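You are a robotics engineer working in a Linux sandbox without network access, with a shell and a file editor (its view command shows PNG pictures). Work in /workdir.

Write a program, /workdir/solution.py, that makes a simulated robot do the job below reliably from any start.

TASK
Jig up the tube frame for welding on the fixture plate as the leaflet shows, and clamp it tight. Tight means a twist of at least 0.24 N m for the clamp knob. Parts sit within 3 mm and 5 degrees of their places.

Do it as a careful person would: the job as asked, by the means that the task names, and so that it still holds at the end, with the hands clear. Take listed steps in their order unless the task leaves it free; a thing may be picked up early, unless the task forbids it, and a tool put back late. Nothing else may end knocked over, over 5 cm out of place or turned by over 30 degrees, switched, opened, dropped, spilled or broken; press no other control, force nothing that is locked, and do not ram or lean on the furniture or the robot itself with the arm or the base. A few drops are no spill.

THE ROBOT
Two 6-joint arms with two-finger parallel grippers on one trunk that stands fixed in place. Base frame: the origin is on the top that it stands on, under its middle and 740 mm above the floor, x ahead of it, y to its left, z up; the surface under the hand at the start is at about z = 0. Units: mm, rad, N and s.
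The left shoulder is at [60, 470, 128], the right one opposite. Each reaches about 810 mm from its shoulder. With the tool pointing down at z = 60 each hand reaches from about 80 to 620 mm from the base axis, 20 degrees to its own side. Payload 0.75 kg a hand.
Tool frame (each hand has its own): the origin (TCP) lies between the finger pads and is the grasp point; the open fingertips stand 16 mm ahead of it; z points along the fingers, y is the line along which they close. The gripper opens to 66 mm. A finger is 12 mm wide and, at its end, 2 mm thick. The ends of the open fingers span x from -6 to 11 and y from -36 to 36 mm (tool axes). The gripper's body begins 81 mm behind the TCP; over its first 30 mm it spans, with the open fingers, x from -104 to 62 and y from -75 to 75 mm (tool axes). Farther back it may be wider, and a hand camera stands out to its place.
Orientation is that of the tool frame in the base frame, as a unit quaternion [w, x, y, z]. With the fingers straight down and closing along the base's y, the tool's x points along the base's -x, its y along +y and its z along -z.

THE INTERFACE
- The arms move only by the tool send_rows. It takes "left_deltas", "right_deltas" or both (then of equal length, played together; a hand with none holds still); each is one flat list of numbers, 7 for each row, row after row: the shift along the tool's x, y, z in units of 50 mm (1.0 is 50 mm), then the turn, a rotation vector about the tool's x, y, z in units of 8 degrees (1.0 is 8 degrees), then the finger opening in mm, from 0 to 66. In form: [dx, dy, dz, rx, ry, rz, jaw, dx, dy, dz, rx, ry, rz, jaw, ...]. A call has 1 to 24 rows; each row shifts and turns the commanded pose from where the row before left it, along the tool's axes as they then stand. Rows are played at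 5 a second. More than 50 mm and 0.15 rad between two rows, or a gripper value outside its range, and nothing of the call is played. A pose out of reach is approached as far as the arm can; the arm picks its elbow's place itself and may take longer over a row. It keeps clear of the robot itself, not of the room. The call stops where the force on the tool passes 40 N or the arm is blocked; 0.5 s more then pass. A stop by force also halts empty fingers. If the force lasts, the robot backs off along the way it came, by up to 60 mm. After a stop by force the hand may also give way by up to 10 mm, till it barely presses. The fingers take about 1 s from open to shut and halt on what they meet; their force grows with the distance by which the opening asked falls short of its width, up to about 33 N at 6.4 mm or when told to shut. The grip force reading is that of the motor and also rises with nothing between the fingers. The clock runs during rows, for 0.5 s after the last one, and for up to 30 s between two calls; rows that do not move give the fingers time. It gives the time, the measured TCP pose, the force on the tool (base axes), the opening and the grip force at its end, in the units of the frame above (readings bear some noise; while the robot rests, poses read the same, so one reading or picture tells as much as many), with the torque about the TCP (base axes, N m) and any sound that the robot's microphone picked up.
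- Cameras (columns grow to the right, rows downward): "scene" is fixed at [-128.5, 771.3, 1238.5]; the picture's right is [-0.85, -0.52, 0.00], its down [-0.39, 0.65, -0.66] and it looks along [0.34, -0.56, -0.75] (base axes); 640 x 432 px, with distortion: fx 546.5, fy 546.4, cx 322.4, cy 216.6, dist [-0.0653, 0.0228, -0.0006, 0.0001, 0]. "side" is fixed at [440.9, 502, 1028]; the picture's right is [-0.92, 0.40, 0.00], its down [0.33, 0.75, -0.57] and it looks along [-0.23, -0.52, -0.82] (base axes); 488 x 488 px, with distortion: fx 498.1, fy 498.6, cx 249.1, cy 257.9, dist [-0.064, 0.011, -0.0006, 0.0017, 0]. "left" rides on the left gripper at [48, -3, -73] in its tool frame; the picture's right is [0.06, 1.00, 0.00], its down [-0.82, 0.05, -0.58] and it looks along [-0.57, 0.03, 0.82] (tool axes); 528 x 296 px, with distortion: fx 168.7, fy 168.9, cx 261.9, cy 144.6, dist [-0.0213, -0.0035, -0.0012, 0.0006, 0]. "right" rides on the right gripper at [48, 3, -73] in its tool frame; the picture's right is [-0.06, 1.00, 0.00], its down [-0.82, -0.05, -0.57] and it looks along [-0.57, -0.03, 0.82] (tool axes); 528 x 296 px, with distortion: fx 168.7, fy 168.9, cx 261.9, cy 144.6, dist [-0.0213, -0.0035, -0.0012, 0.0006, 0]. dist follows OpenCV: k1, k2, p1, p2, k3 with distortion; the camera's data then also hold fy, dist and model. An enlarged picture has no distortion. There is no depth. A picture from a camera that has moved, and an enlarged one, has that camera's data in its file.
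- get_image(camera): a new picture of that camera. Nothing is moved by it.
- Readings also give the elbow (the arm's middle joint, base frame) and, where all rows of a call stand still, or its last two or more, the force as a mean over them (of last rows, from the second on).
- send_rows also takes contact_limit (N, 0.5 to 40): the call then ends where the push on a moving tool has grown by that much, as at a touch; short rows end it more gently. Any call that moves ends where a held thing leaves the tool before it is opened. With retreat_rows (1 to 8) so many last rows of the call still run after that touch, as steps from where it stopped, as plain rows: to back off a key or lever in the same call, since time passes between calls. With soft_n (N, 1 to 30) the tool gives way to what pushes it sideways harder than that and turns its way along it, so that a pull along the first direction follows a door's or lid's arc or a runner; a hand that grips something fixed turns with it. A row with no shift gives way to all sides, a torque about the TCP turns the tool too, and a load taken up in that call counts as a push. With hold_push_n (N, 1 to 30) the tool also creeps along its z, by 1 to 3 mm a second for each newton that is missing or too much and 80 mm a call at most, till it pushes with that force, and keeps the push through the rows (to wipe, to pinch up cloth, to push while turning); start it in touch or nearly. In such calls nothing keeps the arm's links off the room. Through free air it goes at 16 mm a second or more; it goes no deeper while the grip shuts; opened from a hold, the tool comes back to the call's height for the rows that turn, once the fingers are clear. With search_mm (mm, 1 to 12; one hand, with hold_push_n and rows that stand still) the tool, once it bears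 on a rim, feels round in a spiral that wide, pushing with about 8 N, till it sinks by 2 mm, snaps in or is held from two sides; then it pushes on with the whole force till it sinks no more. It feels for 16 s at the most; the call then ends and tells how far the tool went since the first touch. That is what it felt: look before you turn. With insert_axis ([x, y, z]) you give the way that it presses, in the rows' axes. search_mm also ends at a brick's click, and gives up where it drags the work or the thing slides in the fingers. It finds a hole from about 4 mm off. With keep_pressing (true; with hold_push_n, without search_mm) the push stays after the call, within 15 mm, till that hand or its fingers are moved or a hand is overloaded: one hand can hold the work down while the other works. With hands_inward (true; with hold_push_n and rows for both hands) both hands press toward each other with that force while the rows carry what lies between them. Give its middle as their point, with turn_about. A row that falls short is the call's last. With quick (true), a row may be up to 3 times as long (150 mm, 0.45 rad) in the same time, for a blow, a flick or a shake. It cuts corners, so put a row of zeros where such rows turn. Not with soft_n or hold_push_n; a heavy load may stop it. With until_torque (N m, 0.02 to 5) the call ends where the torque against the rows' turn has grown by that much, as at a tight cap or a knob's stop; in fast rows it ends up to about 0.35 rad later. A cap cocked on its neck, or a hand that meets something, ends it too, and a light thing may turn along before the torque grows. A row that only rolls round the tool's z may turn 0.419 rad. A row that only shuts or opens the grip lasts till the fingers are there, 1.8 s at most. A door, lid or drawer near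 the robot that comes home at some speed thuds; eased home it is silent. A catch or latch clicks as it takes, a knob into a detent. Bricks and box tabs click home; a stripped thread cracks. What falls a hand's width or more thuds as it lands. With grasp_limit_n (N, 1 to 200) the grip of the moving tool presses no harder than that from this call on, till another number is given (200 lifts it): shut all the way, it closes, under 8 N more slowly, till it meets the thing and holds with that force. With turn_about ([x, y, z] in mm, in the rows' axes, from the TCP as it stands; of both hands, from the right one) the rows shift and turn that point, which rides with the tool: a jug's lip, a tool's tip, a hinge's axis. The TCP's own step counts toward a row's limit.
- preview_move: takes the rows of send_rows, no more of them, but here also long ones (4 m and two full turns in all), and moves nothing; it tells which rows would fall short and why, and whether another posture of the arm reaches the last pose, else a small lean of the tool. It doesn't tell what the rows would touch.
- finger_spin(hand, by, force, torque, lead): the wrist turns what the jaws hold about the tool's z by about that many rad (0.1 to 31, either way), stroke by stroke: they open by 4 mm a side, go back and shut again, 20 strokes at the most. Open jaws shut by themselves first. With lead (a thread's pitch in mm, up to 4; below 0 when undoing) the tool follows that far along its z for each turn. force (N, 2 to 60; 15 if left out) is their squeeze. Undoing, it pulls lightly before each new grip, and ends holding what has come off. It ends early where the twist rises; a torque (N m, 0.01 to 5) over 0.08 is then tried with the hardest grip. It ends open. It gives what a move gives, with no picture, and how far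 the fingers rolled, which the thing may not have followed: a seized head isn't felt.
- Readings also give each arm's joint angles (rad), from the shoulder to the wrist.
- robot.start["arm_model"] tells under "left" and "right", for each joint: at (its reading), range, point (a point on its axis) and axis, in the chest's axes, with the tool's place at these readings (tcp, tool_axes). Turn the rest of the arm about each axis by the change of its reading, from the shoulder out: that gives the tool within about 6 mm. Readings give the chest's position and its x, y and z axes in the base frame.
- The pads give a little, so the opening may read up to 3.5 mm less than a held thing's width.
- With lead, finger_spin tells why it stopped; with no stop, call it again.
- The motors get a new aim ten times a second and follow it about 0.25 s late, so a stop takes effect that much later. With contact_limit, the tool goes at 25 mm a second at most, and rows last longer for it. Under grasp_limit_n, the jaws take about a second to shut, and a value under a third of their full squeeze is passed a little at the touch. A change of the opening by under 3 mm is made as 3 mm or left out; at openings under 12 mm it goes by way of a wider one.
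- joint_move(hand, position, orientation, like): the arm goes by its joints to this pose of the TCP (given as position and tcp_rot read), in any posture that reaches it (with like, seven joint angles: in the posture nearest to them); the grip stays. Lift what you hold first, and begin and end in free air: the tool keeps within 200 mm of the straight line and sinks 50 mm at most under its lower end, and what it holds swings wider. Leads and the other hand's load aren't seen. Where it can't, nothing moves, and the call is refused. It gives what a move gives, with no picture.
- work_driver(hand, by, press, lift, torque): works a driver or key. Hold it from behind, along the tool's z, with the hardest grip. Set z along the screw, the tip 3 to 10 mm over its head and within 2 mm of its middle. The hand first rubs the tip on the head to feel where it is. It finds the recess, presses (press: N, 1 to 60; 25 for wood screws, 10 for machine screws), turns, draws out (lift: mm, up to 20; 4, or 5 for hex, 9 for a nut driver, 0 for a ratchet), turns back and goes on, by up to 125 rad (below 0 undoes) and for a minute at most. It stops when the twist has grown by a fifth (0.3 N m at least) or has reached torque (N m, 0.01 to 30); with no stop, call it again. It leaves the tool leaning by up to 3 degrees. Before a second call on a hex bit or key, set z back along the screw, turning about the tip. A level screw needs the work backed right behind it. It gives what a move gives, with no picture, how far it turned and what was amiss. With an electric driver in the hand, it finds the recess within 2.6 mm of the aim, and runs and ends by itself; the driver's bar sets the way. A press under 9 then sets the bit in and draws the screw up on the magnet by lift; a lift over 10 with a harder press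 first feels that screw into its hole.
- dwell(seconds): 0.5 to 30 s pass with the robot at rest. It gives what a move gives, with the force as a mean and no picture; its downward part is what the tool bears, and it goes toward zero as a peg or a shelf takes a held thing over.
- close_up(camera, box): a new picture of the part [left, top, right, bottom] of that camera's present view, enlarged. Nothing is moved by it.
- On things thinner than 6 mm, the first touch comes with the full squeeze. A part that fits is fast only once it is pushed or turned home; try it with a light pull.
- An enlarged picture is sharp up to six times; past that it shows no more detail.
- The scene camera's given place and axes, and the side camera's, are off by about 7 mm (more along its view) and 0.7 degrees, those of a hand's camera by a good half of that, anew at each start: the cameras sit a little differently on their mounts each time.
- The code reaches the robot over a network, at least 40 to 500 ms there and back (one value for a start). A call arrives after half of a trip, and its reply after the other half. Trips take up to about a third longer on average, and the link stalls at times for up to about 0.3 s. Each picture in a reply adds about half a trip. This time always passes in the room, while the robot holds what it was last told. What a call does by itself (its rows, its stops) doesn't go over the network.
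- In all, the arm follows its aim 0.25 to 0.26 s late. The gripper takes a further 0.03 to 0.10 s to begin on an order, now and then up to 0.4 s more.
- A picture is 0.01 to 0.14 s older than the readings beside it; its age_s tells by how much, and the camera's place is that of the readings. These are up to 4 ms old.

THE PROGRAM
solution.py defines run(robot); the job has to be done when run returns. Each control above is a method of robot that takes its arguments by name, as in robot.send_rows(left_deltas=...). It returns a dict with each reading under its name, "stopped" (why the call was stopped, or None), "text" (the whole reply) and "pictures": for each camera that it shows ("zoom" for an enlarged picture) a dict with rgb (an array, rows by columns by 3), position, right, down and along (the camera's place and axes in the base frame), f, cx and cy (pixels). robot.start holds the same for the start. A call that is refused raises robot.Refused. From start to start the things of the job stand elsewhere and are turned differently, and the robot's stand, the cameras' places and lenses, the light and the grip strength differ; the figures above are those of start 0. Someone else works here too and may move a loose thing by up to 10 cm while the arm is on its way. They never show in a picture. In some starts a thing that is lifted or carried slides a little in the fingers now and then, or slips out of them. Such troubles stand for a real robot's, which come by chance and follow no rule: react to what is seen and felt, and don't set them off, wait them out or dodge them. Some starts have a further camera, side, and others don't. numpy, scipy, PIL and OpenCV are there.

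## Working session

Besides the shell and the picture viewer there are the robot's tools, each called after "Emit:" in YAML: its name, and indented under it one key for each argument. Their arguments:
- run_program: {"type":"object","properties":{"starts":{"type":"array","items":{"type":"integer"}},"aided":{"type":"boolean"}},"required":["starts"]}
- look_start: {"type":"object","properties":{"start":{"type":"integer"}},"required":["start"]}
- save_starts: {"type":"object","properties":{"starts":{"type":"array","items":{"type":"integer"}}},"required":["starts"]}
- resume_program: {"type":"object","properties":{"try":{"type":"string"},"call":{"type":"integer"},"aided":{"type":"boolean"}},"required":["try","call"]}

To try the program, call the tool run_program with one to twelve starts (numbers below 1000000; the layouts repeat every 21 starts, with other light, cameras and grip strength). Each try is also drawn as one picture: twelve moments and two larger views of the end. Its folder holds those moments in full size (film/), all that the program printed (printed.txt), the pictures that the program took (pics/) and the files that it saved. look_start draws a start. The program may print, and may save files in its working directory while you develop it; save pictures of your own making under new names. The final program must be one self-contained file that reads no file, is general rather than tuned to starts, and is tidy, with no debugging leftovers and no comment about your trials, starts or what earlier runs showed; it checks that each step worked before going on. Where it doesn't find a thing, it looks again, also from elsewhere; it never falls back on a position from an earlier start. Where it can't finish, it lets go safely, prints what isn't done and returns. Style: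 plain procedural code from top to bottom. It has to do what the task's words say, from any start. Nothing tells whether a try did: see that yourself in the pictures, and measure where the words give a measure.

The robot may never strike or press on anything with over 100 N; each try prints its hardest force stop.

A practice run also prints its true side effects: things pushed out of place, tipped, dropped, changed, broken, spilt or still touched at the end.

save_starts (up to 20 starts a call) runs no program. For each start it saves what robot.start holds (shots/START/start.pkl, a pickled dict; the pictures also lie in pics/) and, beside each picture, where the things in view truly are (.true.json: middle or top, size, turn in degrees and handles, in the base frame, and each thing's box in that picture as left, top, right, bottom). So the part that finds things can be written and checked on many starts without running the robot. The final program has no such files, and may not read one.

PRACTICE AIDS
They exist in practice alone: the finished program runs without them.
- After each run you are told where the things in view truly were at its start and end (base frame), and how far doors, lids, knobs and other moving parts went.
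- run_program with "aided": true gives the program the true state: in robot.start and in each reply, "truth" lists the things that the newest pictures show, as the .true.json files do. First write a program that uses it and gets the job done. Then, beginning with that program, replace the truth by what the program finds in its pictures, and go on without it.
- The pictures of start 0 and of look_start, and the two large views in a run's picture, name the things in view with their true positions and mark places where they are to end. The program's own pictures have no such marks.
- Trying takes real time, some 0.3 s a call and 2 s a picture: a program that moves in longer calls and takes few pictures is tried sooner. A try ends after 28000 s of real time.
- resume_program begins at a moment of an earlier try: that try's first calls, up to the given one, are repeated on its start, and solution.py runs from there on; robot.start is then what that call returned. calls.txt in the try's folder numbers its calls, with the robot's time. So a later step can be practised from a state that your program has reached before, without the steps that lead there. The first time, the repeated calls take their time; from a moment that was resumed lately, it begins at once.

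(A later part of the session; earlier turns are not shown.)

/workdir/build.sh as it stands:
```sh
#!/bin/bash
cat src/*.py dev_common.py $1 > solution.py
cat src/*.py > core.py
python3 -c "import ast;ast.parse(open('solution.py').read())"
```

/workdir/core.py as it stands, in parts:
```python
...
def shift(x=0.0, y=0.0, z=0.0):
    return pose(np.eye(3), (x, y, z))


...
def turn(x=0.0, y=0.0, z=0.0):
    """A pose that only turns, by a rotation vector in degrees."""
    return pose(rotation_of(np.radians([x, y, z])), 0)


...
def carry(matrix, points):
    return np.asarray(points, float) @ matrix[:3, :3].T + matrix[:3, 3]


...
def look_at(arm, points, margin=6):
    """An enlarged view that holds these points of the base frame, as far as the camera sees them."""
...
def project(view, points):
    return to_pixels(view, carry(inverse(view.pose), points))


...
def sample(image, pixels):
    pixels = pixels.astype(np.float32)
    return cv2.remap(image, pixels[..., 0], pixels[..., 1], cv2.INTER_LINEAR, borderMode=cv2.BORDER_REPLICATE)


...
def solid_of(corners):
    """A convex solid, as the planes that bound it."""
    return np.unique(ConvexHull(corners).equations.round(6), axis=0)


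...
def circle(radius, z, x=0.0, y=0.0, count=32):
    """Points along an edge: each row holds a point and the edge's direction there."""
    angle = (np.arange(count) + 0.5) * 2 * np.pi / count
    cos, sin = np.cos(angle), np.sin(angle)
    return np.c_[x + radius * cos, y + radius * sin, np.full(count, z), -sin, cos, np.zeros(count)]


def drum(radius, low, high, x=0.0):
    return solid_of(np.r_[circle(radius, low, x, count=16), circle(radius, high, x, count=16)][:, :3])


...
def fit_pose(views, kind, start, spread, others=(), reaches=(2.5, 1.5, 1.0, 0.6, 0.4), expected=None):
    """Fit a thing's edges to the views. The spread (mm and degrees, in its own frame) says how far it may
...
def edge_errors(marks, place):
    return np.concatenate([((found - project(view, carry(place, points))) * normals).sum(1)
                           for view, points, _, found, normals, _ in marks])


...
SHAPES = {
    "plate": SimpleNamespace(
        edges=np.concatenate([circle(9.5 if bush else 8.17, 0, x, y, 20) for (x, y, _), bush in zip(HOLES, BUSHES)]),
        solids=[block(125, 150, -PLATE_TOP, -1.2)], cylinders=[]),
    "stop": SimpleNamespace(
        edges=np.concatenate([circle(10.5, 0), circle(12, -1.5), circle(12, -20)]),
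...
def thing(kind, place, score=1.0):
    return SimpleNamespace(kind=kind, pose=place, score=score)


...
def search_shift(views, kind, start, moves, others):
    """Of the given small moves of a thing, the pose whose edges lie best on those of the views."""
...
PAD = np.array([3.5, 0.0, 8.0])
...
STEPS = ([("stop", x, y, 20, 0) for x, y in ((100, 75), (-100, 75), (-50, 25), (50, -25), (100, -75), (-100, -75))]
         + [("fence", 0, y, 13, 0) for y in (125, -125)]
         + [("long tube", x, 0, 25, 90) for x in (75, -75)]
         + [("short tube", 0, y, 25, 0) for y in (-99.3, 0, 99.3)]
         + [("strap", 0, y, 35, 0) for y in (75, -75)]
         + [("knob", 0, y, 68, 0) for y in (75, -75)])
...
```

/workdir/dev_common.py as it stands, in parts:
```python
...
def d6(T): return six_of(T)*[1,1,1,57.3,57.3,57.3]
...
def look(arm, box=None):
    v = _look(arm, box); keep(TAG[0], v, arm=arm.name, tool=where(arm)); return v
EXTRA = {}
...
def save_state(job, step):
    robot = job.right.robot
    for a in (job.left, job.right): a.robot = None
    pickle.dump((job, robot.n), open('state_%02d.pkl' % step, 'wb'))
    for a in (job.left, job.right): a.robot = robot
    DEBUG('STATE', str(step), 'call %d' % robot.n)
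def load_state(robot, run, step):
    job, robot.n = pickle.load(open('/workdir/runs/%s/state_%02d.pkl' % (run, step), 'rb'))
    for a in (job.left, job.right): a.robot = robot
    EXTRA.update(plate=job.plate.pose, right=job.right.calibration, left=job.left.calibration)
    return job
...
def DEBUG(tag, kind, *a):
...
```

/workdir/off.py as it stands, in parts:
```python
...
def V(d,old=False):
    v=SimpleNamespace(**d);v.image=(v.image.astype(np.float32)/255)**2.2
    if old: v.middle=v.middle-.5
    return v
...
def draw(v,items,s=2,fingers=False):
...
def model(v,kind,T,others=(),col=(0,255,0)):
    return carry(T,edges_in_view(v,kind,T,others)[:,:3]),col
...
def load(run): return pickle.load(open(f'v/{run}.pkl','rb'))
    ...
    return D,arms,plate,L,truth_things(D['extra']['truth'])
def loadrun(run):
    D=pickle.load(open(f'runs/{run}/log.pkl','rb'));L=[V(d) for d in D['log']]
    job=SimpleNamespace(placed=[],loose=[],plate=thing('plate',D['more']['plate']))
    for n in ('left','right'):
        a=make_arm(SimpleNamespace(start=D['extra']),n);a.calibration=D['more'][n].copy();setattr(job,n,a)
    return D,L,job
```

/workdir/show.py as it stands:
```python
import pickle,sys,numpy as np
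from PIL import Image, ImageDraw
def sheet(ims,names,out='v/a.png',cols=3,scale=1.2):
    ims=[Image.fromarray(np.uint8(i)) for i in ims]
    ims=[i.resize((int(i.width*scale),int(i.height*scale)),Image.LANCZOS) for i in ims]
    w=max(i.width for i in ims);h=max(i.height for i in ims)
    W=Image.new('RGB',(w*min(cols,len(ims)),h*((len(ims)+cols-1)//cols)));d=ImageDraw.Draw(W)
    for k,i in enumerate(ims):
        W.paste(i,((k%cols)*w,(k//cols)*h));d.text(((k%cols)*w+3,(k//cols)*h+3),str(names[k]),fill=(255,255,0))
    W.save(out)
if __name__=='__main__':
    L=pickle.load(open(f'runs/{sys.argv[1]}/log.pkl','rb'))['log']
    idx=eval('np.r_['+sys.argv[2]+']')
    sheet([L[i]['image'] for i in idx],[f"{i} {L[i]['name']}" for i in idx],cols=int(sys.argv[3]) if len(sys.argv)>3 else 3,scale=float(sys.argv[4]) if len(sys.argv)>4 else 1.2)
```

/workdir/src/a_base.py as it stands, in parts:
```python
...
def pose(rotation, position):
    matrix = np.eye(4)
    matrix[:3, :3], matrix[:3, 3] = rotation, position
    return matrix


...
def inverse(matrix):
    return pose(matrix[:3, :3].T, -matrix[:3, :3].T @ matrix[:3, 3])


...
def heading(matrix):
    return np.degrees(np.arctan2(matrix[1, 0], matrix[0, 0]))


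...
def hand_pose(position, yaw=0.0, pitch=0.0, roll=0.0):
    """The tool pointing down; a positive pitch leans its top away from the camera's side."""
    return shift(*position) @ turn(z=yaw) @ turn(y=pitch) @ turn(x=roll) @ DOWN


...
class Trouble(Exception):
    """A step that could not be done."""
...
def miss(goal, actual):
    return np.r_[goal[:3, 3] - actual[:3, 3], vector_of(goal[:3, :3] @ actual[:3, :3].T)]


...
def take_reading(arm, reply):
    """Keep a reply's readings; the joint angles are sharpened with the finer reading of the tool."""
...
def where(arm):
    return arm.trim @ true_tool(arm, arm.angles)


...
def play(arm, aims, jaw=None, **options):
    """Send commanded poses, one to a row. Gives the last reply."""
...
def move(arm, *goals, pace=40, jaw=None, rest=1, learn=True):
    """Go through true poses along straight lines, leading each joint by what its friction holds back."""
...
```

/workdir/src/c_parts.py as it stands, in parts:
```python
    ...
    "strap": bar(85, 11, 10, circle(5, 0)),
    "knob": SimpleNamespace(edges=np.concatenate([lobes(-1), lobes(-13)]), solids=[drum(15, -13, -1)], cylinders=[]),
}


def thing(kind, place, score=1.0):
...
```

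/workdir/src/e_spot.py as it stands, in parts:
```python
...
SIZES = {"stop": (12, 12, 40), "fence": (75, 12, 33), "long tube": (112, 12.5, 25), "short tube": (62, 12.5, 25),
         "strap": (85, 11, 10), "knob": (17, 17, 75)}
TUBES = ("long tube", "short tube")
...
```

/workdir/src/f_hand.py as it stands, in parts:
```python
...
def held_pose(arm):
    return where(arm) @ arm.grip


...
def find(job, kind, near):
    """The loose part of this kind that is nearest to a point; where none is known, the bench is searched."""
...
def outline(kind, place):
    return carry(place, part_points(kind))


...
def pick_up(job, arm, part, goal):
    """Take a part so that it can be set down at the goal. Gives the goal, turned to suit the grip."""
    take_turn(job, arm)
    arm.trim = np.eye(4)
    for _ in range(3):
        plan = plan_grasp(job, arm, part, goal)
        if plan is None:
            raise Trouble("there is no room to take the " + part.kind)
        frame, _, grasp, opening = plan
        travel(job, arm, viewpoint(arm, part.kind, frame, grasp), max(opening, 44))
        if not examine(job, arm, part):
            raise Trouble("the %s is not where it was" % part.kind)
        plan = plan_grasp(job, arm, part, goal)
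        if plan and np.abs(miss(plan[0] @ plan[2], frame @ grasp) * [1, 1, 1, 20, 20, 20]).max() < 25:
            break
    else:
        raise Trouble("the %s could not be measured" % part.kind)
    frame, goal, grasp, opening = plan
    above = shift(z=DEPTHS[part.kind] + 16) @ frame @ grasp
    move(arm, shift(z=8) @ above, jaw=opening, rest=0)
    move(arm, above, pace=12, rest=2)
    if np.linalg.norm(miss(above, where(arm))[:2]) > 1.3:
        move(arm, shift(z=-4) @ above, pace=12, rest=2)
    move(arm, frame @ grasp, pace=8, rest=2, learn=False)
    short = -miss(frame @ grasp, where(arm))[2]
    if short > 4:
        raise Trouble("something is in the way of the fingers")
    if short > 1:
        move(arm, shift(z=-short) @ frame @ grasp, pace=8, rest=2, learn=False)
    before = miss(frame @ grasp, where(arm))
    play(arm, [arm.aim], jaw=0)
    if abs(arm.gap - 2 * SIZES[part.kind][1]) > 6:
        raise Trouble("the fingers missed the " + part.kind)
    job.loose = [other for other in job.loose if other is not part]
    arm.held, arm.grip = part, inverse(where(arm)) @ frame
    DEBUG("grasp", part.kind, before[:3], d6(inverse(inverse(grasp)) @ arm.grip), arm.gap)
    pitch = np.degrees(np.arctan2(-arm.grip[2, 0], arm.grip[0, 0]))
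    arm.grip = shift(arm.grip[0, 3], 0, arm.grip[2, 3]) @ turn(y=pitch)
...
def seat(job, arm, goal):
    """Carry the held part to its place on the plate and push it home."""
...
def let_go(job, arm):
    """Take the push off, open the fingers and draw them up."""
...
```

```bash
cd /workdir && python3 - <<'E'
from off import *
D,L,job=loadrun('012_start6')
for k in range(314,321):
    c=D['calls'][k];print(k,c['n'],c['true'][:3,3],c['aim'][:3,3],c['r']['right_force'],c['r']['right_finger_gap'],c['true'][:3,2])
ims=[]
for k in (121,122,107,108,110,120):
    v=L[k];ims.append(draw(v,[model(v,a,T) for a,T in getattr(v,'fits',[])],s=2)if k!=122 else draw(v,[],2))
sheet(ims,(121,122,107,108,110,120),cols=2,scale=0.7)
print(L[108].fits[0][1][:3,3],L[110].fits[0][1][:3,3])
E
```

```text
314 14 [444.87 -35.61  87.82] [451.6  -43.69  92.02] [-13.4, -14.0, -2.9] 44.4 [-0.  0. -1.]
315 1 [444.61 -38.39  33.15] [452.99 -45.09  59.92] [16.1, 17.9, -0.9] 32.6 [-0.01 -0.01 -1.  ]
316 4 [445.53 -38.18  29.04] [452.5  -44.27  51.88] [15.9, 17.1, 0.4] 32.2 [-0.01 -0.   -1.  ]
317 5 [448.37 -38.77  22.27] [451.74 -42.69  37.4 ] [15.5, 16.3, 3.9] 31.8 [ 0.01  0.   -1.  ]
318 1 [452.97 -39.02  22.52] [451.74 -42.69  37.4 ] [22.0, 19.0, 2.2] 40.3 [ 0.02  0.01 -1.  ]
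319 6 [452.2  -40.17  46.57] [459.53 -44.21  77.63] [-0.8, -1.4, -5.6] 41.8 [ 0.02  0.   -1.  ]
320 4 [445.78 -38.02  83.78] [448.86 -44.76  88.62] [-2.0, -1.9, 1.4] 44.8 [-0.01 -0.01 -1.  ]
[445.6  -34.61  10.02] [445.79 -34.95   9.98]
```

View /workdir/v/a.png

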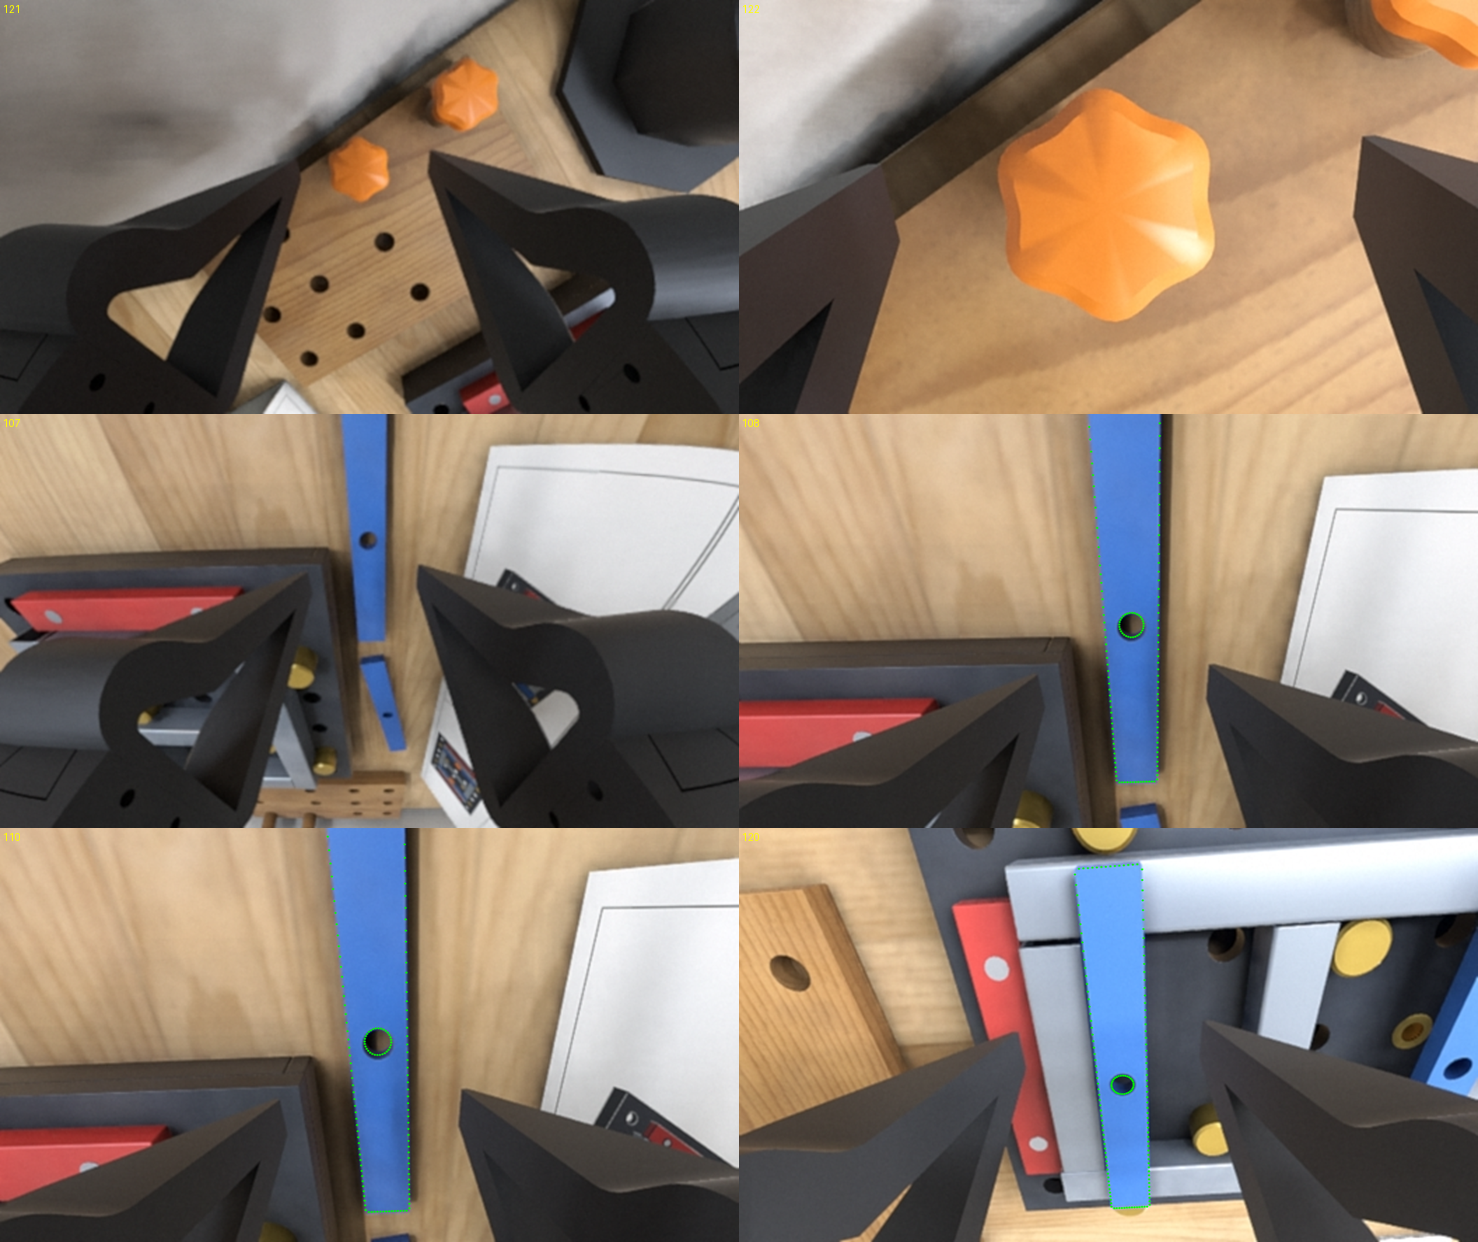

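```bash
cd /workdir && python3 - <<'E'
from off import *
D,L,job=loadrun('012_start6')
for k in list(range(313,326)):
    c=D['calls'][k];print(k,c['n'],'read',c['r']['right_position'],'aim',c['aim'][:3,3],c['angles'],c['r']['right_force'],c['r']['time'],c['lag'][:,1:3].ravel()*1000)
print(D['calls'][315]['r']['text'][:900])
E
```

```text
313 4 read [272.2, -101.3, 126.1] aim [272.97 -97.33 144.79] [ 1.08  0.27  1.56 -0.06  1.32  1.08] [0.7, -0.4, -6.0] 576.4 [31.34 19.   -3.24  3.69]
314 14 read [450.1, -43.8, 87.4] aim [451.6  -43.69  92.02] [ 0.84  1.    0.41 -0.04  1.74  2.39] [-13.4, -14.0, -2.9] 580.9 [29.66 19.   -3.24  3.69]
315 1 read [450.2, -46.3, 32.9] aim [452.99 -45.09  59.92] [ 0.84  0.98  0.63 -0.05  1.56  2.4 ] [16.1, 17.9, -0.9] 582.3 [29.66 19.   -9.31  3.69]
316 4 read [451.0, -46.2, 28.7] aim [452.5  -44.27  51.88] [ 0.84  0.97  0.66 -0.04  1.53  2.4 ] [15.9, 17.1, 0.4] 583.7 [29.66 19.   -9.31  3.69]
317 5 read [453.9, -46.7, 22.0] aim [451.74 -42.69  37.4 ] [ 0.84  0.97  0.7  -0.05  1.48  2.4 ] [15.5, 16.3, 3.9] 585.3 [33.86 19.   -9.31  2.22]
318 1 read [458.5, -47.0, 22.2] aim [451.74 -42.69  37.4 ] [ 0.84  0.97  0.7  -0.06  1.47  2.41] [22.0, 19.0, 2.2] 586.3 [33.86 19.   -9.31  2.22]
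319 6 read [457.6, -48.2, 46.4] aim [459.53 -44.21  77.63] [ 0.83  0.96  0.63 -0.06  1.56  2.41] [-0.8, -1.4, -5.6] 588.1 [33.86 19.   -9.31  2.22]
320 4 read [450.9, -46.2, 83.5] aim [448.86 -44.76  88.62] [ 0.84  1.01  0.41 -0.05  1.75  2.4 ] [-2.0, -1.9, 1.4] 590.5 [35.   19.   -9.31  2.22]
321 1 read [450.5, -46.3, 35.7] aim [452.76 -44.98  62.5 ] [ 0.84  0.98  0.62 -0.05  1.57  2.4 ] [15.5, 17.9, 0.3] 592.3 [35.    5.19  1.2   2.22]
322 4 read [450.5, -46.7, 29.7] aim [453.23 -44.97  54.52] [ 0.84  0.98  0.65 -0.05  1.54  2.4 ] [11.1, 13.7, -0.5] 593.7 [35.    5.19  1.2   2.22]
323 5 read [454.0, -47.7, 17.2] aim [453.19 -44.45  35.87] [ 0.84  0.98  0.69 -0.05  1.49  2.4 ] [15.1, 16.2, 1.4] 595.3 [35.    5.19  1.2  -4.95]
324 1 read [453.0, -48.4, 15.4] aim [453.19 -44.45  35.87] [ 0.84  0.97  0.71 -0.05  1.48  2.4 ] [14.9, 15.2, 1.5] 596.2 [35.    5.19  1.2  -4.95]
325 4 read [450.6, -51.6, 17.3] aim [454.25 -45.48  49.16] [ 0.84  0.97  0.7  -0.05  1.5   2.4 ] [-3.3, -3.3, -7.5] 597.9 [35.    5.19  1.2  -4.95]
time: 582.3
left_position: [319.2, 441.7, 248.8]
left_tcp_rot: [0.018, 0.015, 1.0, 0.013]
left_force: [2.3, -0.7, -0.4]
left_moment: [0.01, -0.05, 0.02]
left_finger_gap: 39.2
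left_finger_force: 0.2
left_joint angles: [0.131, -0.344, 0.0, 1.855, -0.03, 1.6, 0.099]
left_elbow: [15.0, 475.9, 430.8]
right_position: [450.2, -46.3, 32.9]
right_tcp_rot: [0.026, 0.703, 0.711, -0.015]
right_force: [16.1, 17.9, -0.9]
right_moment: [-0.06, 0.14, 0.0]
right_finger_gap: 32.6
right_finger_force: 0.1
right_joint angles: [0.843, 0.981, 0.0, 0.634, -0.049, 1.559, 2.405]
right_elbow: [248.2, -259.1, 244.9]
right joints allow a turn about the tool's z of: [0.524, -5.411]
chest position: [-0.1, -0.2, 128.0]
chest axes: [[1.0, 0.0, 0.0], [0.0, 1.0, 0.0], [0.0, 0.0, 1.0]]
```

```bash
cd /workdir && python3 - <<'E'
from off import *
D,L,job=loadrun('012_start6')
v=L[122];T=v.fits[0][1];print(T[:3,3],heading(T),v.pose[:3,3],v.pose[:3,2])
for z in (72,):
    c=T[:2,3].copy()
    for it in range(3):
        ang=np.radians(np.arange(0,360,2.));r=np.arange(8,24,0.05)
        P=np.stack([c[0]+np.cos(ang)[:,None]*r,c[1]+np.sin(ang)[:,None]*r,np.full((len(ang),len(r)),z)],-1)
        im=sample(v.image,project(v,P));q=np.log(im[...,0]+.002)-np.log(im[...,2]+.002)
        g=-ndimage.gaussian_filter1d(q,4,axis=1,order=1);R=r[g.argmax(1)]
        c+=2*np.array([(R*np.cos(ang)).mean(),(R*np.sin(ang)).mean()])
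    print(z,c,R.mean(),[(k,np.round(2*np.abs((R*np.exp(1j*k*ang)).mean()),2),round(np.degrees(np.angle((R*np.exp(1j*k*ang)).mean()))/k,1)) for k in (1,2,6,12,18)])
    print(R[:32])
D7=load('007_start6');print(type(D7),len(D7))
E
python3 - <<'E'
import sys;sys.path.insert(0,'/workdir')
import os;os.chdir('/workdir')
from off import *
D,arm,plate,L=load('007_start6')
print([(k,v.name) for k,v in enumerate(L)][20:])
E
```

```text
[ 333.41 -547.05   74.99] -0.5856119006284105 [ 327.03 -547.52  214.85] [ 0.1   0.13 -0.99]
72 [ 334.86 -547.65] 18.083611111111253 [(1, np.float64(0.01), np.float64(-29.9)), (2, np.float64(0.07), np.float64(15.8)), (6, np.float64(1.04), np.float64(1.4)), (12, np.float64(0.29), np.float64(14.1)), (18, np.float64(0.2), np.float64(8.5))]
[19.25 19.2  19.1  19.05 18.95 18.7  18.5  18.25 18.   17.75 17.6  17.3  17.15 16.95 16.9  16.8  16.75 16.85 16.95 17.05 17.25 17.5  17.7  17.95 18.2  18.5  18.7  19.   19.25 19.45 19.55 19.6 ]
<class 'tuple'> 4
[(20, 'rack'), (21, 'stop'), (22, 'stopz0'), (23, 'stop'), (24, 'stopz0'), (25, 'stopz1'), (26, 'fence'), (27, 'fencez0'), (28, 'fence'), (29, 'fencez0'), (30, 'knob'), (31, 'knobz0'), (32, 'knobz1'), (33, 'strap'), (34, 'strapz0'), (35, 'tubes'), (36, 'tubes'), (37, 'tubes'), (38, 'tubesz0'), (39, 'finger'), (40, 'fingerz'), (41, 'finger'), (42, 'fingerz'), (43, 'finger'), (44, 'fingerz'), (45, 'finger'), (46, 'fingerz'), (47, 'finger'), (48, 'fingerz'), (49, 'finger'), (50, 'fingerz')]
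```

```bash
cd /workdir && python3 - <<'E'
from off import *
import core
def lob(z,r=18,a=1.2,n=96):
    t=np.arange(n)*2*np.pi/n;R=r+a*np.cos(6*t);return np.c_[R*np.cos(t),R*np.sin(t),np.full(n,z)]
D,arm,plate,L=load('007_start6')
ims=[]
T=shift(334.86,-547.65,75)@turn(z=1.4)
for k in (31,32):
    v=L[k];print(v.pose[:3,3],v.pose[:3,2]);ims.append(draw(v,[],2))
D,L,job=loadrun('012_start6');v=L[122];ims.append(draw(v,[(carry(T,lob(-3)),(0,255,0)),(carry(T,lob(0,15.5,1)),(0,0,255))],2))
sheet(ims,(31,32,122),cols=2,scale=0.75)
E
```

```text
[ 256.55 -414.02  184.02] [-0.01 -0.84 -0.55]
[ 256.55 -414.02  184.02] [-0.01 -0.84 -0.55]
```

View /workdir/v/a.png

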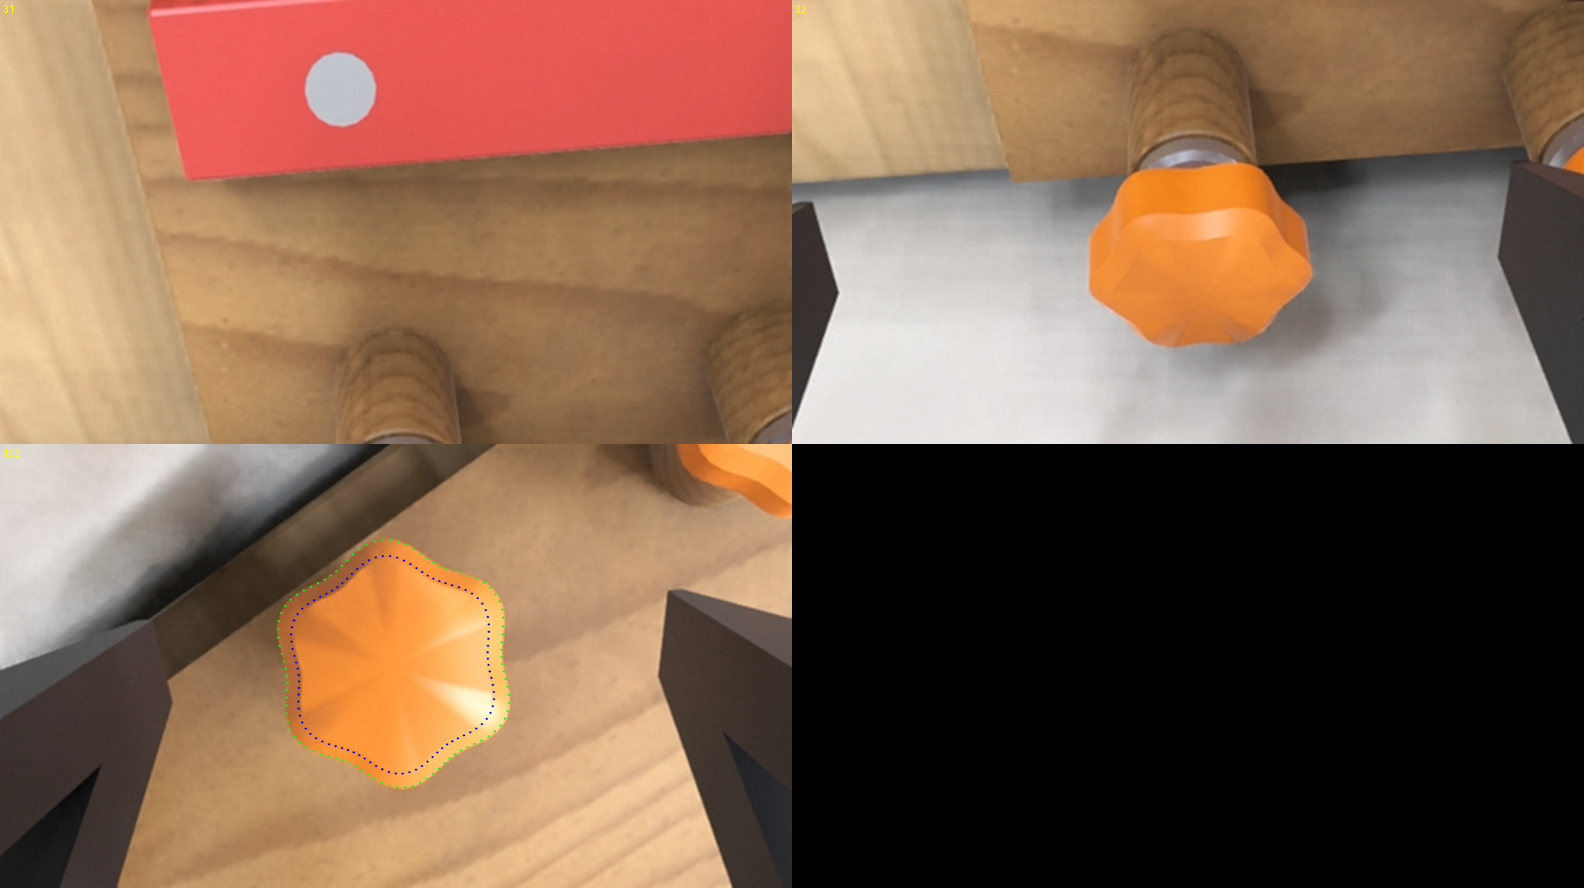

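```bash
cd /workdir && python3 - <<'E'
from off import *
import core
def lobes(z,r=18,a=1.2):
    angle = (np.arange(72) + 0.5) * np.pi / 36
    points = [np.c_[np.cos(at), np.sin(at), 0 * at] * (r + a * np.cos(6 * at))[:, None] for at in (angle, angle + 0.01)]
    ahead = points[1] - points[0]
    return np.c_[points[0] + [0, 0, z], ahead / np.linalg.norm(ahead, axis=1)[:, None]]
D,arm,plate,L=load('007_start6');v=L[32]
best=None
for zb in (-2,-3,-4):
  for zh in (-12,-13,-14,-15,-16):
    SHAPES['knob']=SimpleNamespace(edges=np.concatenate([lobes(zb),lobes(zh),lobes(0,15.5,1.03)]),solids=[solid_of(np.r_[lobes(zh,16.7,0)[::3,:3],lobes(zb,16.7,0)[::3,:3],lobes(0,14.4,0)[::3,:3]])],cylinders=[])
    T=shift(264.9,-547.6,75)
    st=np.arange(-6,6.1,1.);T=search_shift([v],'knob',T,[shift(x,y)@turn(z=a) for x in st for y in st for a in range(-12,13,6)],[])
    f=fit_pose([v],'knob',T,np.array([3,3,1,.01,.01,5]),[],(2,1.5,1,.6,.4,.3))
    e=edge_errors(f.marks,f.pose);print(zb,zh,f.pose[:3,3],round(heading(f.pose),1),round(f.share,2),f.count,np.median(np.abs(e)).round(2))
    if best is None or f.share>best[0].share: best=(f,zb,zh,SHAPES['knob'])
f,zb,zh,SHAPES['knob']=best
sheet([draw(v,[model(v,'knob',f.pose),(carry(f.pose,circle(10,-25)[:,:3]),(255,0,0)),(carry(f.pose,circle(12,-55)[:,:3]),(0,0,255))],3)],[str((zb,zh))],scale=0.7)
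E
```

```text
-2 -12 [ 259.61 -549.25   76.12] 0.9 0.46 86 0.97
-2 -13 [ 259.62 -549.96   76.34] 0.9 0.38 71 1.36
-2 -14 [ 259.71 -552.27   74.81] 0.3 0.4 74 0.97
-2 -15 [ 259.94 -551.83   75.12] 1.7 0.32 60 1.41
-2 -16 [ 260.03 -552.32   74.76] 0.4 0.29 53 1.64
-3 -12 [ 259.69 -550.16   76.27] 0.7 0.41 74 1.34
-3 -13 [ 259.61 -549.75   76.58] 0.8 0.59 107 0.41
-3 -14 [ 259.75 -551.79   75.34] 0.1 0.46 83 0.86
-3 -15 [ 259.79 -552.32   74.98] 1.9 0.37 66 1.2
-3 -16 [ 260.05 -551.78   75.17] 0.9 0.36 64 1.27
-4 -12 [ 259.72 -552.6    74.57] 0.2 0.28 49 3.23
-4 -13 [ 259.62 -549.93   76.37] 0.9 0.39 67 2.44
-4 -14 [ 259.73 -552.42   74.72] 0.2 0.45 78 0.72
-4 -15 [ 259.74 -553.06   74.24] 0.6 0.35 62 1.05
-4 -16 [ 259.83 -553.18   74.19] 0.2 0.38 66 0.98
```

View /workdir/v/a.png

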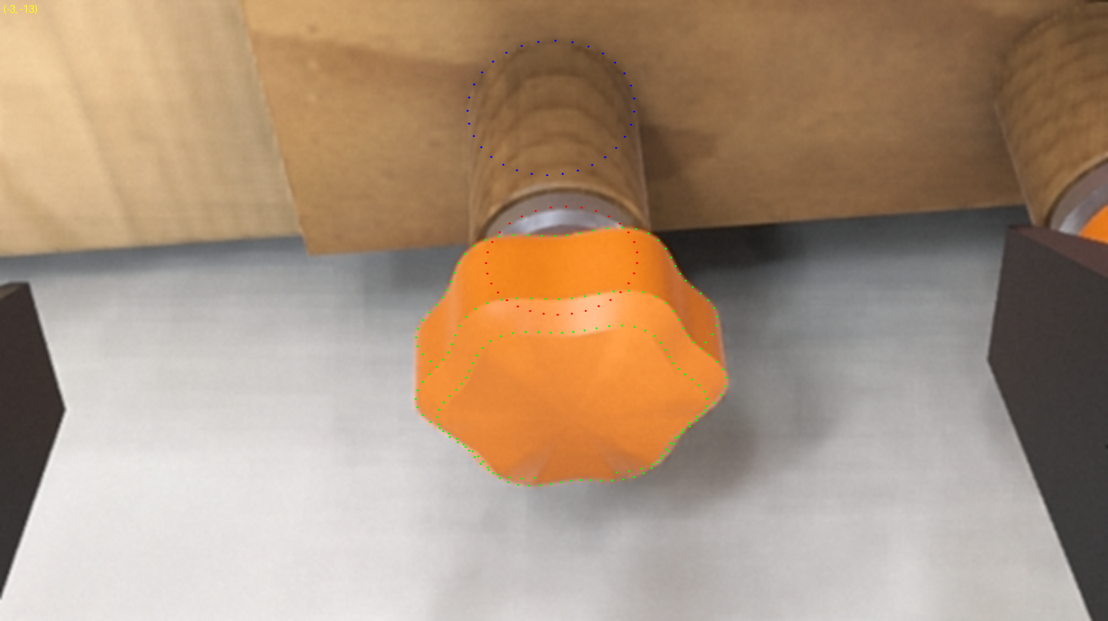

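```bash
cd /workdir
cat > ed.py <<'E'
def sub(f,a,b,n=1):
    s=open(f).read();assert s.count(a)>=1,(f,a);open(f,'w').write(s.replace(a,b) if n==0 else s.replace(a,b,n))
def cut(f,a,b,new):
    s=open(f).read();i=s.index(a);j=s.index(b,i+1) if b else len(s);open(f,'w').write(s[:i]+new+s[j:])
E
python3 - <<'E'
from ed import *
cut('src/c_parts.py','def lobes','def bar','''def lobes(radius, z):
    """An outline of the knob's six-lobed head."""
    angle = (np.arange(48) + 0.5) * np.pi / 24
    points = [np.c_[np.cos(at), np.sin(at), 0 * at] * (radius * (1 + np.cos(6 * at) / 15))[:, None]
              for at in (angle, angle + 0.01)]
    ahead = points[1] - points[0]
    return np.c_[points[0] + [0, 0, z], ahead / np.linalg.norm(ahead, axis=1)[:, None]]


''')
cut('src/c_parts.py','    "knob": Simple','}\n','''    "knob": SimpleNamespace(
        edges=np.concatenate([lobes(15.5, 0), lobes(18, -3), lobes(18, -13)]),
        solids=[drum(16.7, -13, -3), drum(14.4, -13, 0)], cylinders=[]),
''')
sub('src/e_spot.py','"knob": (17, 17, 75)','"knob": (18, 18, 75)')
cut('src/f_hand.py','    short = -miss(frame @ grasp','    before = ','''    for _ in range(3):
        short = miss(where(arm), frame @ grasp)[2]
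        if short < 1.2 or arm.force[2] > 12:
            break
        play(arm, [shift(z=-min(short, 4)) @ arm.aim] * 3)
    if miss(where(arm), frame @ grasp)[2] > 3.5:
        raise Trouble("something is in the way of the fingers")
''')
E
cat > exp7.py <<'E'
def experiment(robot):
    job=load_state(robot,'012_start6',15);arm=job.right
    kind,x,y,z,yaw=STEPS[15];goal=job.plate.pose@shift(x,y,z)
    part=find(job,kind,goal[:3,3])
    end=pick_up(job,arm,part,goal)
    look(arm);look_at(arm,outline('knob',held_pose(arm)));EXTRA['held']=held_pose(arm)
    seat(job,arm,end);DEBUG("seated", kind, d6(inverse(end) @ held_pose(arm)))
    look(arm);look_at(arm,outline('knob',held_pose(arm)))
    let_go(job,arm);save_state(job,16)
    look(arm);look_at(arm,outline('knob',end))
E
./build.sh exp7.py
```

```text
(no output)
```

Emit:
resume_program:
  try: "012_start6"
  call: 471

```text
start 6: the program ran to its end; ended at 677 s after 32 calls; force stops 0; side effects: none; picture: runs/013_start6/film.png
truly, at the start (base frame, mm): round stop middle [424.0, -433.0, 23.0], turned -90.0 degrees; round stop middle [424.0, -490.0, 23.0], turned -90.0 degrees; round stop middle [424.0, -547.0, 23.0], turned -90.0 degrees; round stop middle [479.0, -433.0, 23.0], turned -90.0 degrees; round stop middle [479.0, -490.0, 23.0], turned -90.0 degrees; round stop middle [479.0, -547.0, 23.0], turned -90.0 degrees; fence bar middle [304.0, -434.0, 20.0], turned -90.0 degrees; fence bar middle [304.0, -491.0, 20.0], turned -90.0 degrees; long tube middle [309.0, 0.0, 13.0], turned -4.0 degrees; long tube middle [309.0, 54.0, 13.0], turned 0.0 degrees; short tube middle [228.0, 104.0, 13.0], turned -4.0 degrees; short tube middle [421.0, 134.0, 13.0], turned -2.0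 degrees; short tube middle [160.0, 172.0, 13.0], turned 1.0 degrees; clamp strap middle [452.0, -44.0, 5.0], turned -89.0 degrees; clamp strap middle [471.0, -238.0, 5.0], turned -79.0 degrees; clamp knob middle [259.0, -554.0, 41.0], turned -90.0 degrees
truly, at the end (base frame, mm): round stop middle [400.0, -125.0, 35.0], turned -89.0 degrees; round stop middle [200.0, -125.0, 35.0], turned -89.0 degrees; round stop middle [400.0, -275.0, 35.0], turned -89.0 degrees; round stop middle [250.0, -175.0, 35.0], turned -89.0 degrees; round stop middle [350.0, -225.0, 35.0], turned -89.0 degrees; round stop middle [200.0, -275.0, 35.0], turned -88.0 degrees; fence bar middle [300.0, -75.0, 32.0], turned -90.0 degrees; fence bar middle [300.0, -325.0, 32.0], turned -90.0 degrees; long tube middle [376.0, -201.0, 45.0], turned -90.0 degrees; long tube middle [225.0, -199.0, 45.0], turned 90.0 degrees; short tube middle [302.0, -299.0, 45.0], turned 0.0 degrees; short tube middle [300.0, -201.0, 45.0], turned 0.0 degrees; short tube middle [301.0, -101.0, 45.0], turned 0.0 degrees; clamp strap middle [300.0, -126.0, 62.0], turned 0.0 degrees; clamp strap middle [299.0, -275.0, 62.0], turned 180.0 degrees; clamp knob middle [259.0, -554.0, 41.0], turned -90.0 degrees
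```

```bash
cd /workdir && cat runs/013_start6/notes.txt; python3 - <<'E'
from off import *
D,L,job=loadrun('013_start6')
ims=[draw(v,[model(v,a,T) for a,T in getattr(v,'fits',[])],s=2) for v in L]
print(len(L));idx=list(range(2,len(L)))[-9:]
sheet([ims[i] for i in idx],idx,cols=3,scale=0.55)
E
```

```text
1 examine knob sh0.38 n49 #1
6 grasp knob [-1.5 -1.0 -0.6] [-1.4 0.6 -0.3 0.2 0.3 0.1] 34.8
6 grip knob sh0.39 n39 #2 [0.1 0.6 0.4 0.0 -0.0 0.0]
9 bring knob [-1.8 1.3 -2.9 -1.8 1.3 -2.9] 2.0
9 grip knob sh0.38 n39 #5 [0.1 -0.2 -0.3 0.0 -0.0 0.0]
9 trim plate sh0.96 n134 #6 [0.3 -0.1 0.0 -0.0 -0.0 0.0]
10 bring knob [-0.9 -2.1 -0.3 -0.9 -2.1 -0.3] 4.0
11 bring knob [-3.1 -0.7 -4.4 -3.1 -0.7 -4.4] -6.6
12 bring knob [-0.9 -0.4 0.7 -0.9 -0.4 0.7] 2.7
13 bring knob [0.9 -0.6 1.0 0.9 -0.6 1.0] 3.2
14 bring knob [1.1 -1.2 0.3 1.1 -1.2 0.3] 3.1
15 bring knob [1.3 -1.4 0.9 1.3 -1.4 0.9] 3.6
16 bring knob [1.6 -1.3 1.8 1.6 -1.3 1.8] 3.3
17 bring knob [1.8 -1.3 1.4 1.8 -1.3 1.4] 4.0
18 bring knob [1.7 -0.9 3.0 1.7 -0.9 3.0] 10.7
18 seated knob [1.3 -0.7 1.0 -0.2 -0.3 0.1]
21 STATE 16 call 501Traceback (most recent call last):
  File "<stdin>", line 2, in <module>
  File "/workdir/off.py", line 61, in loadrun
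    a=make_arm(SimpleNamespace(start=D['extra']),n);a.calibration=D['more'][n].copy();setattr(job,n,a)
  File "/workdir/core.py", line 108, in make_arm
    arm.lens = view_of(robot.start["pictures"][name])
                       ~~~~~~~~~~~~~~~~~~~~~~~^^^^^^
KeyError: 'left'
```

```bash
cd /workdir && python3 - <<'E'
from ed import *
cut('off.py','def loadrun',None,'''def loadrun(run,state=None):
    import glob
    D=pickle.load(open(f'runs/{run}/log.pkl','rb'));L=[V(d) for d in D['log']]
    f=sorted(glob.glob(f'runs/{run}/state_*.pkl'))
    if state is not None: f=[f'runs/{run}/state_%02d.pkl'%state]
    return D,L,(pickle.load(open(f[-1],'rb'))[0] if f else None)
def fits(L,idx,cols=3,scale=.5,s=2):
    sheet([draw(L[i],[model(L[i],a,T) for a,T in getattr(L[i],'fits',[])],s=s) for i in idx],[f'{i} {L[i].name} c{L[i].call}' for i in idx],cols=cols,scale=scale)
''')
E
python3 -c "
from off import *
D,L,job=loadrun('013_start6');print(len(L));fits(L,[1,2,3,4,5,7,8,9,10],scale=.52)"
```

```text
11
```

View /workdir/v/a.png

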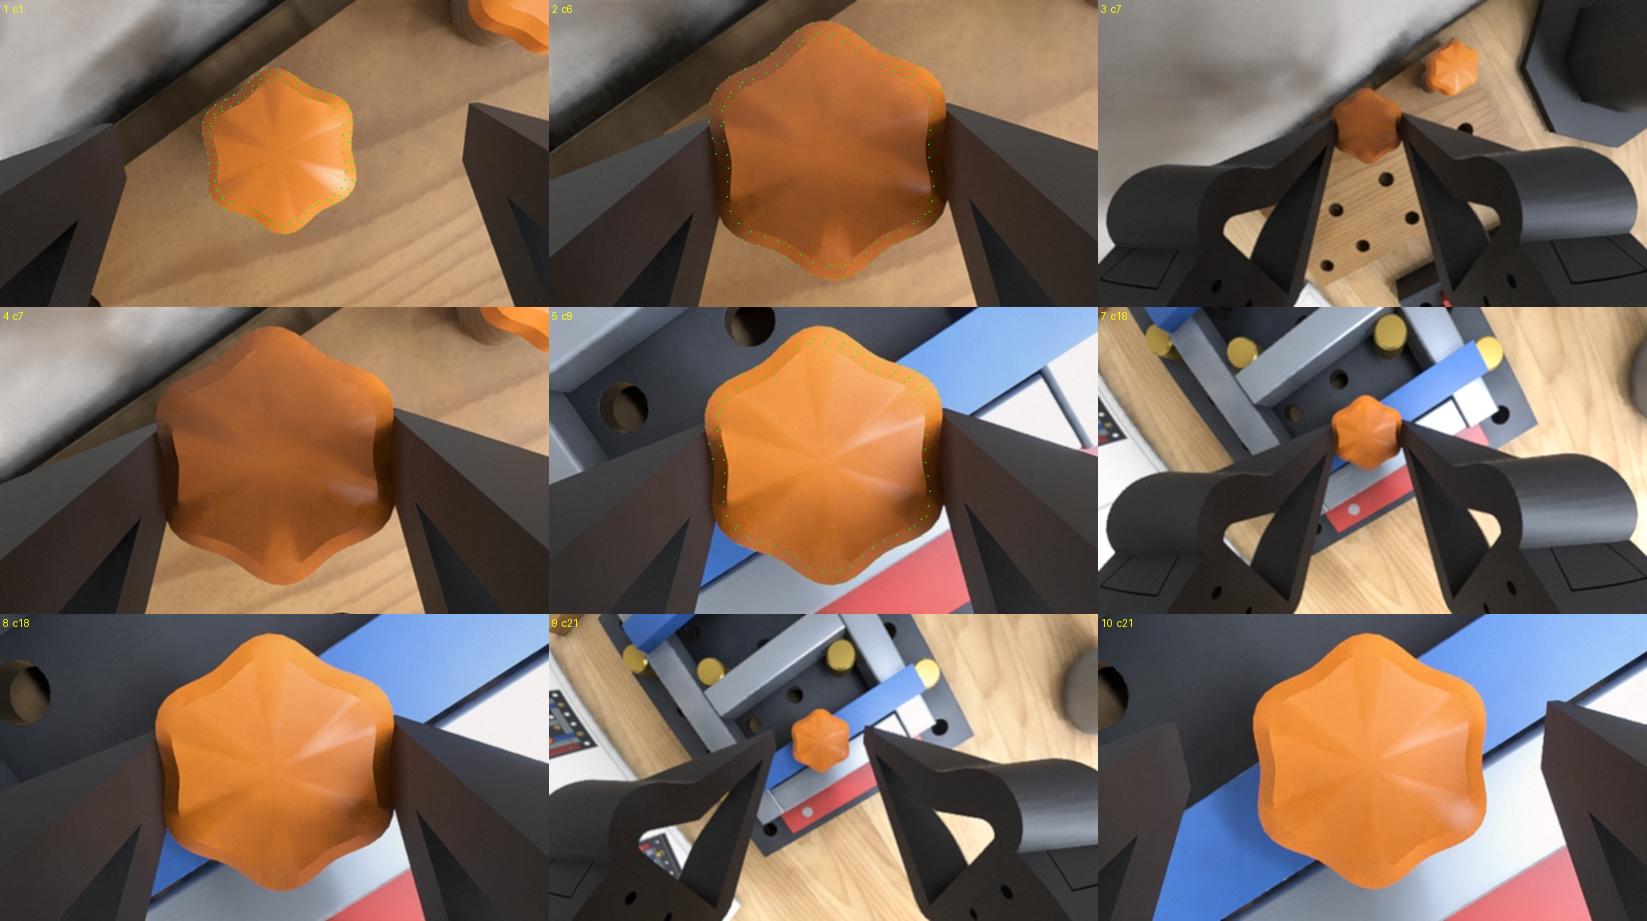

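```bash
cd /workdir && tail -4 runs/013_start6/calls.txt; cat > exp8.py <<'E'
def spin(arm,**k):
    r=arm.robot.finger_spin(hand=arm.name,**k);take_reading(arm,r);arm.aim=arm.read
    print('SPIN',k,[l for l in r['text'].split('\n') if not l.startswith(('left','chest','right_j','right_el','right_tcp'))],[q for q in r if not q.startswith(('left','right','chest'))]);print('  true',(inverse(EXTRA['plate'])@where(arm))[:3,3]);return r
def experiment(robot):
    job=load_state(robot,'013_start6',16);arm=job.right
    kind,x,y,z,yaw=STEPS[15];goal=job.plate.pose@shift(x,y,z)
    part=thing('knob',goal@turn(z=20))
    tool=shift(*goal[:3,3])@hand_pose((0,0,-7))@shift(*-PAD)
    move(arm,shift(z=30)@where(arm),shift(z=50)@tool,jaw=50,rest=2)
    look_at(arm,outline('knob',goal),12)
    move(arm,shift(z=20)@tool,pace=10,rest=2);move(arm,tool,pace=8,rest=2,learn=False)
    print((inverse(goal)@where(arm))[:3,3]);look_at(arm,outline('knob',goal),12)
    for by in (6.28,31,31):
        spin(arm,by=by,lead=1.25,torque=0.33);look_at(arm,outline('knob',goal),12)
    save_state(job,17)
E
./build.sh exp8.py
```

```text
500 675.4 s send_rows
501 676.8 s send_rows
502 676.9 s get_image
503 677.0 s close_up
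```

Emit:
resume_program:
  try: "013_start6"
  call: 501

```text
start 6: the program ran to its end; ended at 914 s after 11 calls; force stops 0; side effects: none; picture: runs/014_start6/film.png
truly, at the start (base frame, mm): round stop middle [424.0, -433.0, 23.0], turned -90.0 degrees; round stop middle [424.0, -490.0, 23.0], turned -90.0 degrees; round stop middle [424.0, -547.0, 23.0], turned -90.0 degrees; round stop middle [479.0, -433.0, 23.0], turned -90.0 degrees; round stop middle [479.0, -490.0, 23.0], turned -90.0 degrees; round stop middle [479.0, -547.0, 23.0], turned -90.0 degrees; fence bar middle [304.0, -434.0, 20.0], turned -90.0 degrees; fence bar middle [304.0, -491.0, 20.0], turned -90.0 degrees; long tube middle [309.0, 0.0, 13.0], turned -4.0 degrees; long tube middle [309.0, 54.0, 13.0], turned 0.0 degrees; short tube middle [228.0, 104.0, 13.0], turned -4.0 degrees; short tube middle [421.0, 134.0, 13.0], turned -2.0 degrees; short tube middle [160.0, 172.0, 13.0], turned 1.0 degrees; clamp strap middle [452.0, -44.0, 5.0], turned -89.0 degrees; clamp strap middle [471.0, -238.0, 5.0], turned -79.0 degrees; clamp knob middle [259.0, -554.0, 41.0], turned -90.0 degrees
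truly, at the end (base frame, mm): round stop middle [400.0, -125.0, 35.0], turned -89.0 degrees; round stop middle [200.0, -125.0, 35.0], turned -89.0 degrees; round stop middle [400.0, -275.0, 35.0], turned -89.0 degrees; round stop middle [250.0, -175.0, 35.0], turned -89.0 degrees; round stop middle [350.0, -225.0, 35.0], turned -89.0 degrees; round stop middle [200.0, -275.0, 35.0], turned -88.0 degrees; fence bar middle [300.0, -75.0, 32.0], turned -90.0 degrees; fence bar middle [300.0, -325.0, 32.0], turned -90.0 degrees; long tube middle [376.0, -201.0, 45.0], turned -90.0 degrees; long tube middle [225.0, -199.0, 45.0], turned 90.0 degrees; short tube middle [302.0, -299.0, 45.0], turned 0.0 degrees; short tube middle [300.0, -201.0, 45.0], turned 0.0 degrees; short tube middle [302.0, -100.0, 45.0], turned 0.0 degrees; clamp strap middle [301.0, -125.0, 62.0], turned -127.0 degrees; clamp strap middle [299.0, -275.0, 62.0], turned 180.0 degrees; clamp knob middle [259.0, -554.0, 41.0], turned -90.0 degrees
[4.31 0.74 4.05]
SPIN {'by': 6.28, 'lead': 1.25, 'torque': 0.33} ['time: 746.1', 'right_position: [305.0, -125.5, 88.0]', 'right_force: [1.3, 2.3, 3.3]', 'right_mean force: [0.48, 2.23, 3.4]', 'right_moment: [-0.18, 0.17, -0.02]', 'right_finger_gap: 65.9', 'right_finger_force: 0.0', 'fingers rolled: 5.131', 'strokes: 5'] ['stopped', 'text', 'time', 'fingers rolled', 'strokes', 'pictures']
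  true [ 3.29 74.87 55.63]
SPIN {'by': 31, 'lead': 1.25, 'torque': 0.33} ['time: 831.4', 'right_position: [305.1, -125.8, 83.0]', 'right_force: [-0.6, 1.2, -0.3]', 'right_mean force: [0.19, 1.89, 0.03]', 'right_moment: [0.16, -0.04, 0.0]', 'right_finger_gap: 65.9', 'right_finger_force: 0.0', 'fingers rolled: 1.536', 'strokes: 3'] ['stopped', 'text', 'time', 'fingers rolled', 'strokes', 'pictures']
  true [ 3.54 74.77 50.8 ]
SPIN {'by': 31, 'lead': 1.25, 'torque': 0.33} ['time: 914.2', 'right_position: [302.4, -124.8, 84.5]', 'right_force: [1.9, 4.2, 1.8]', 'right_mean force: [1.91, 3.45, 1.86]', 'right_moment: [-0.19, 0.16, 0.01]', 'right_finger_gap: 65.5', 'right_finger_force: 0.1', 'fingers rolled: 7.121', 'strokes: 6'] ['stopped', 'text', 'time', 'fingers rolled', 'strokes', 'pictures']
  true [ 0.77 75.85 52.25]
```

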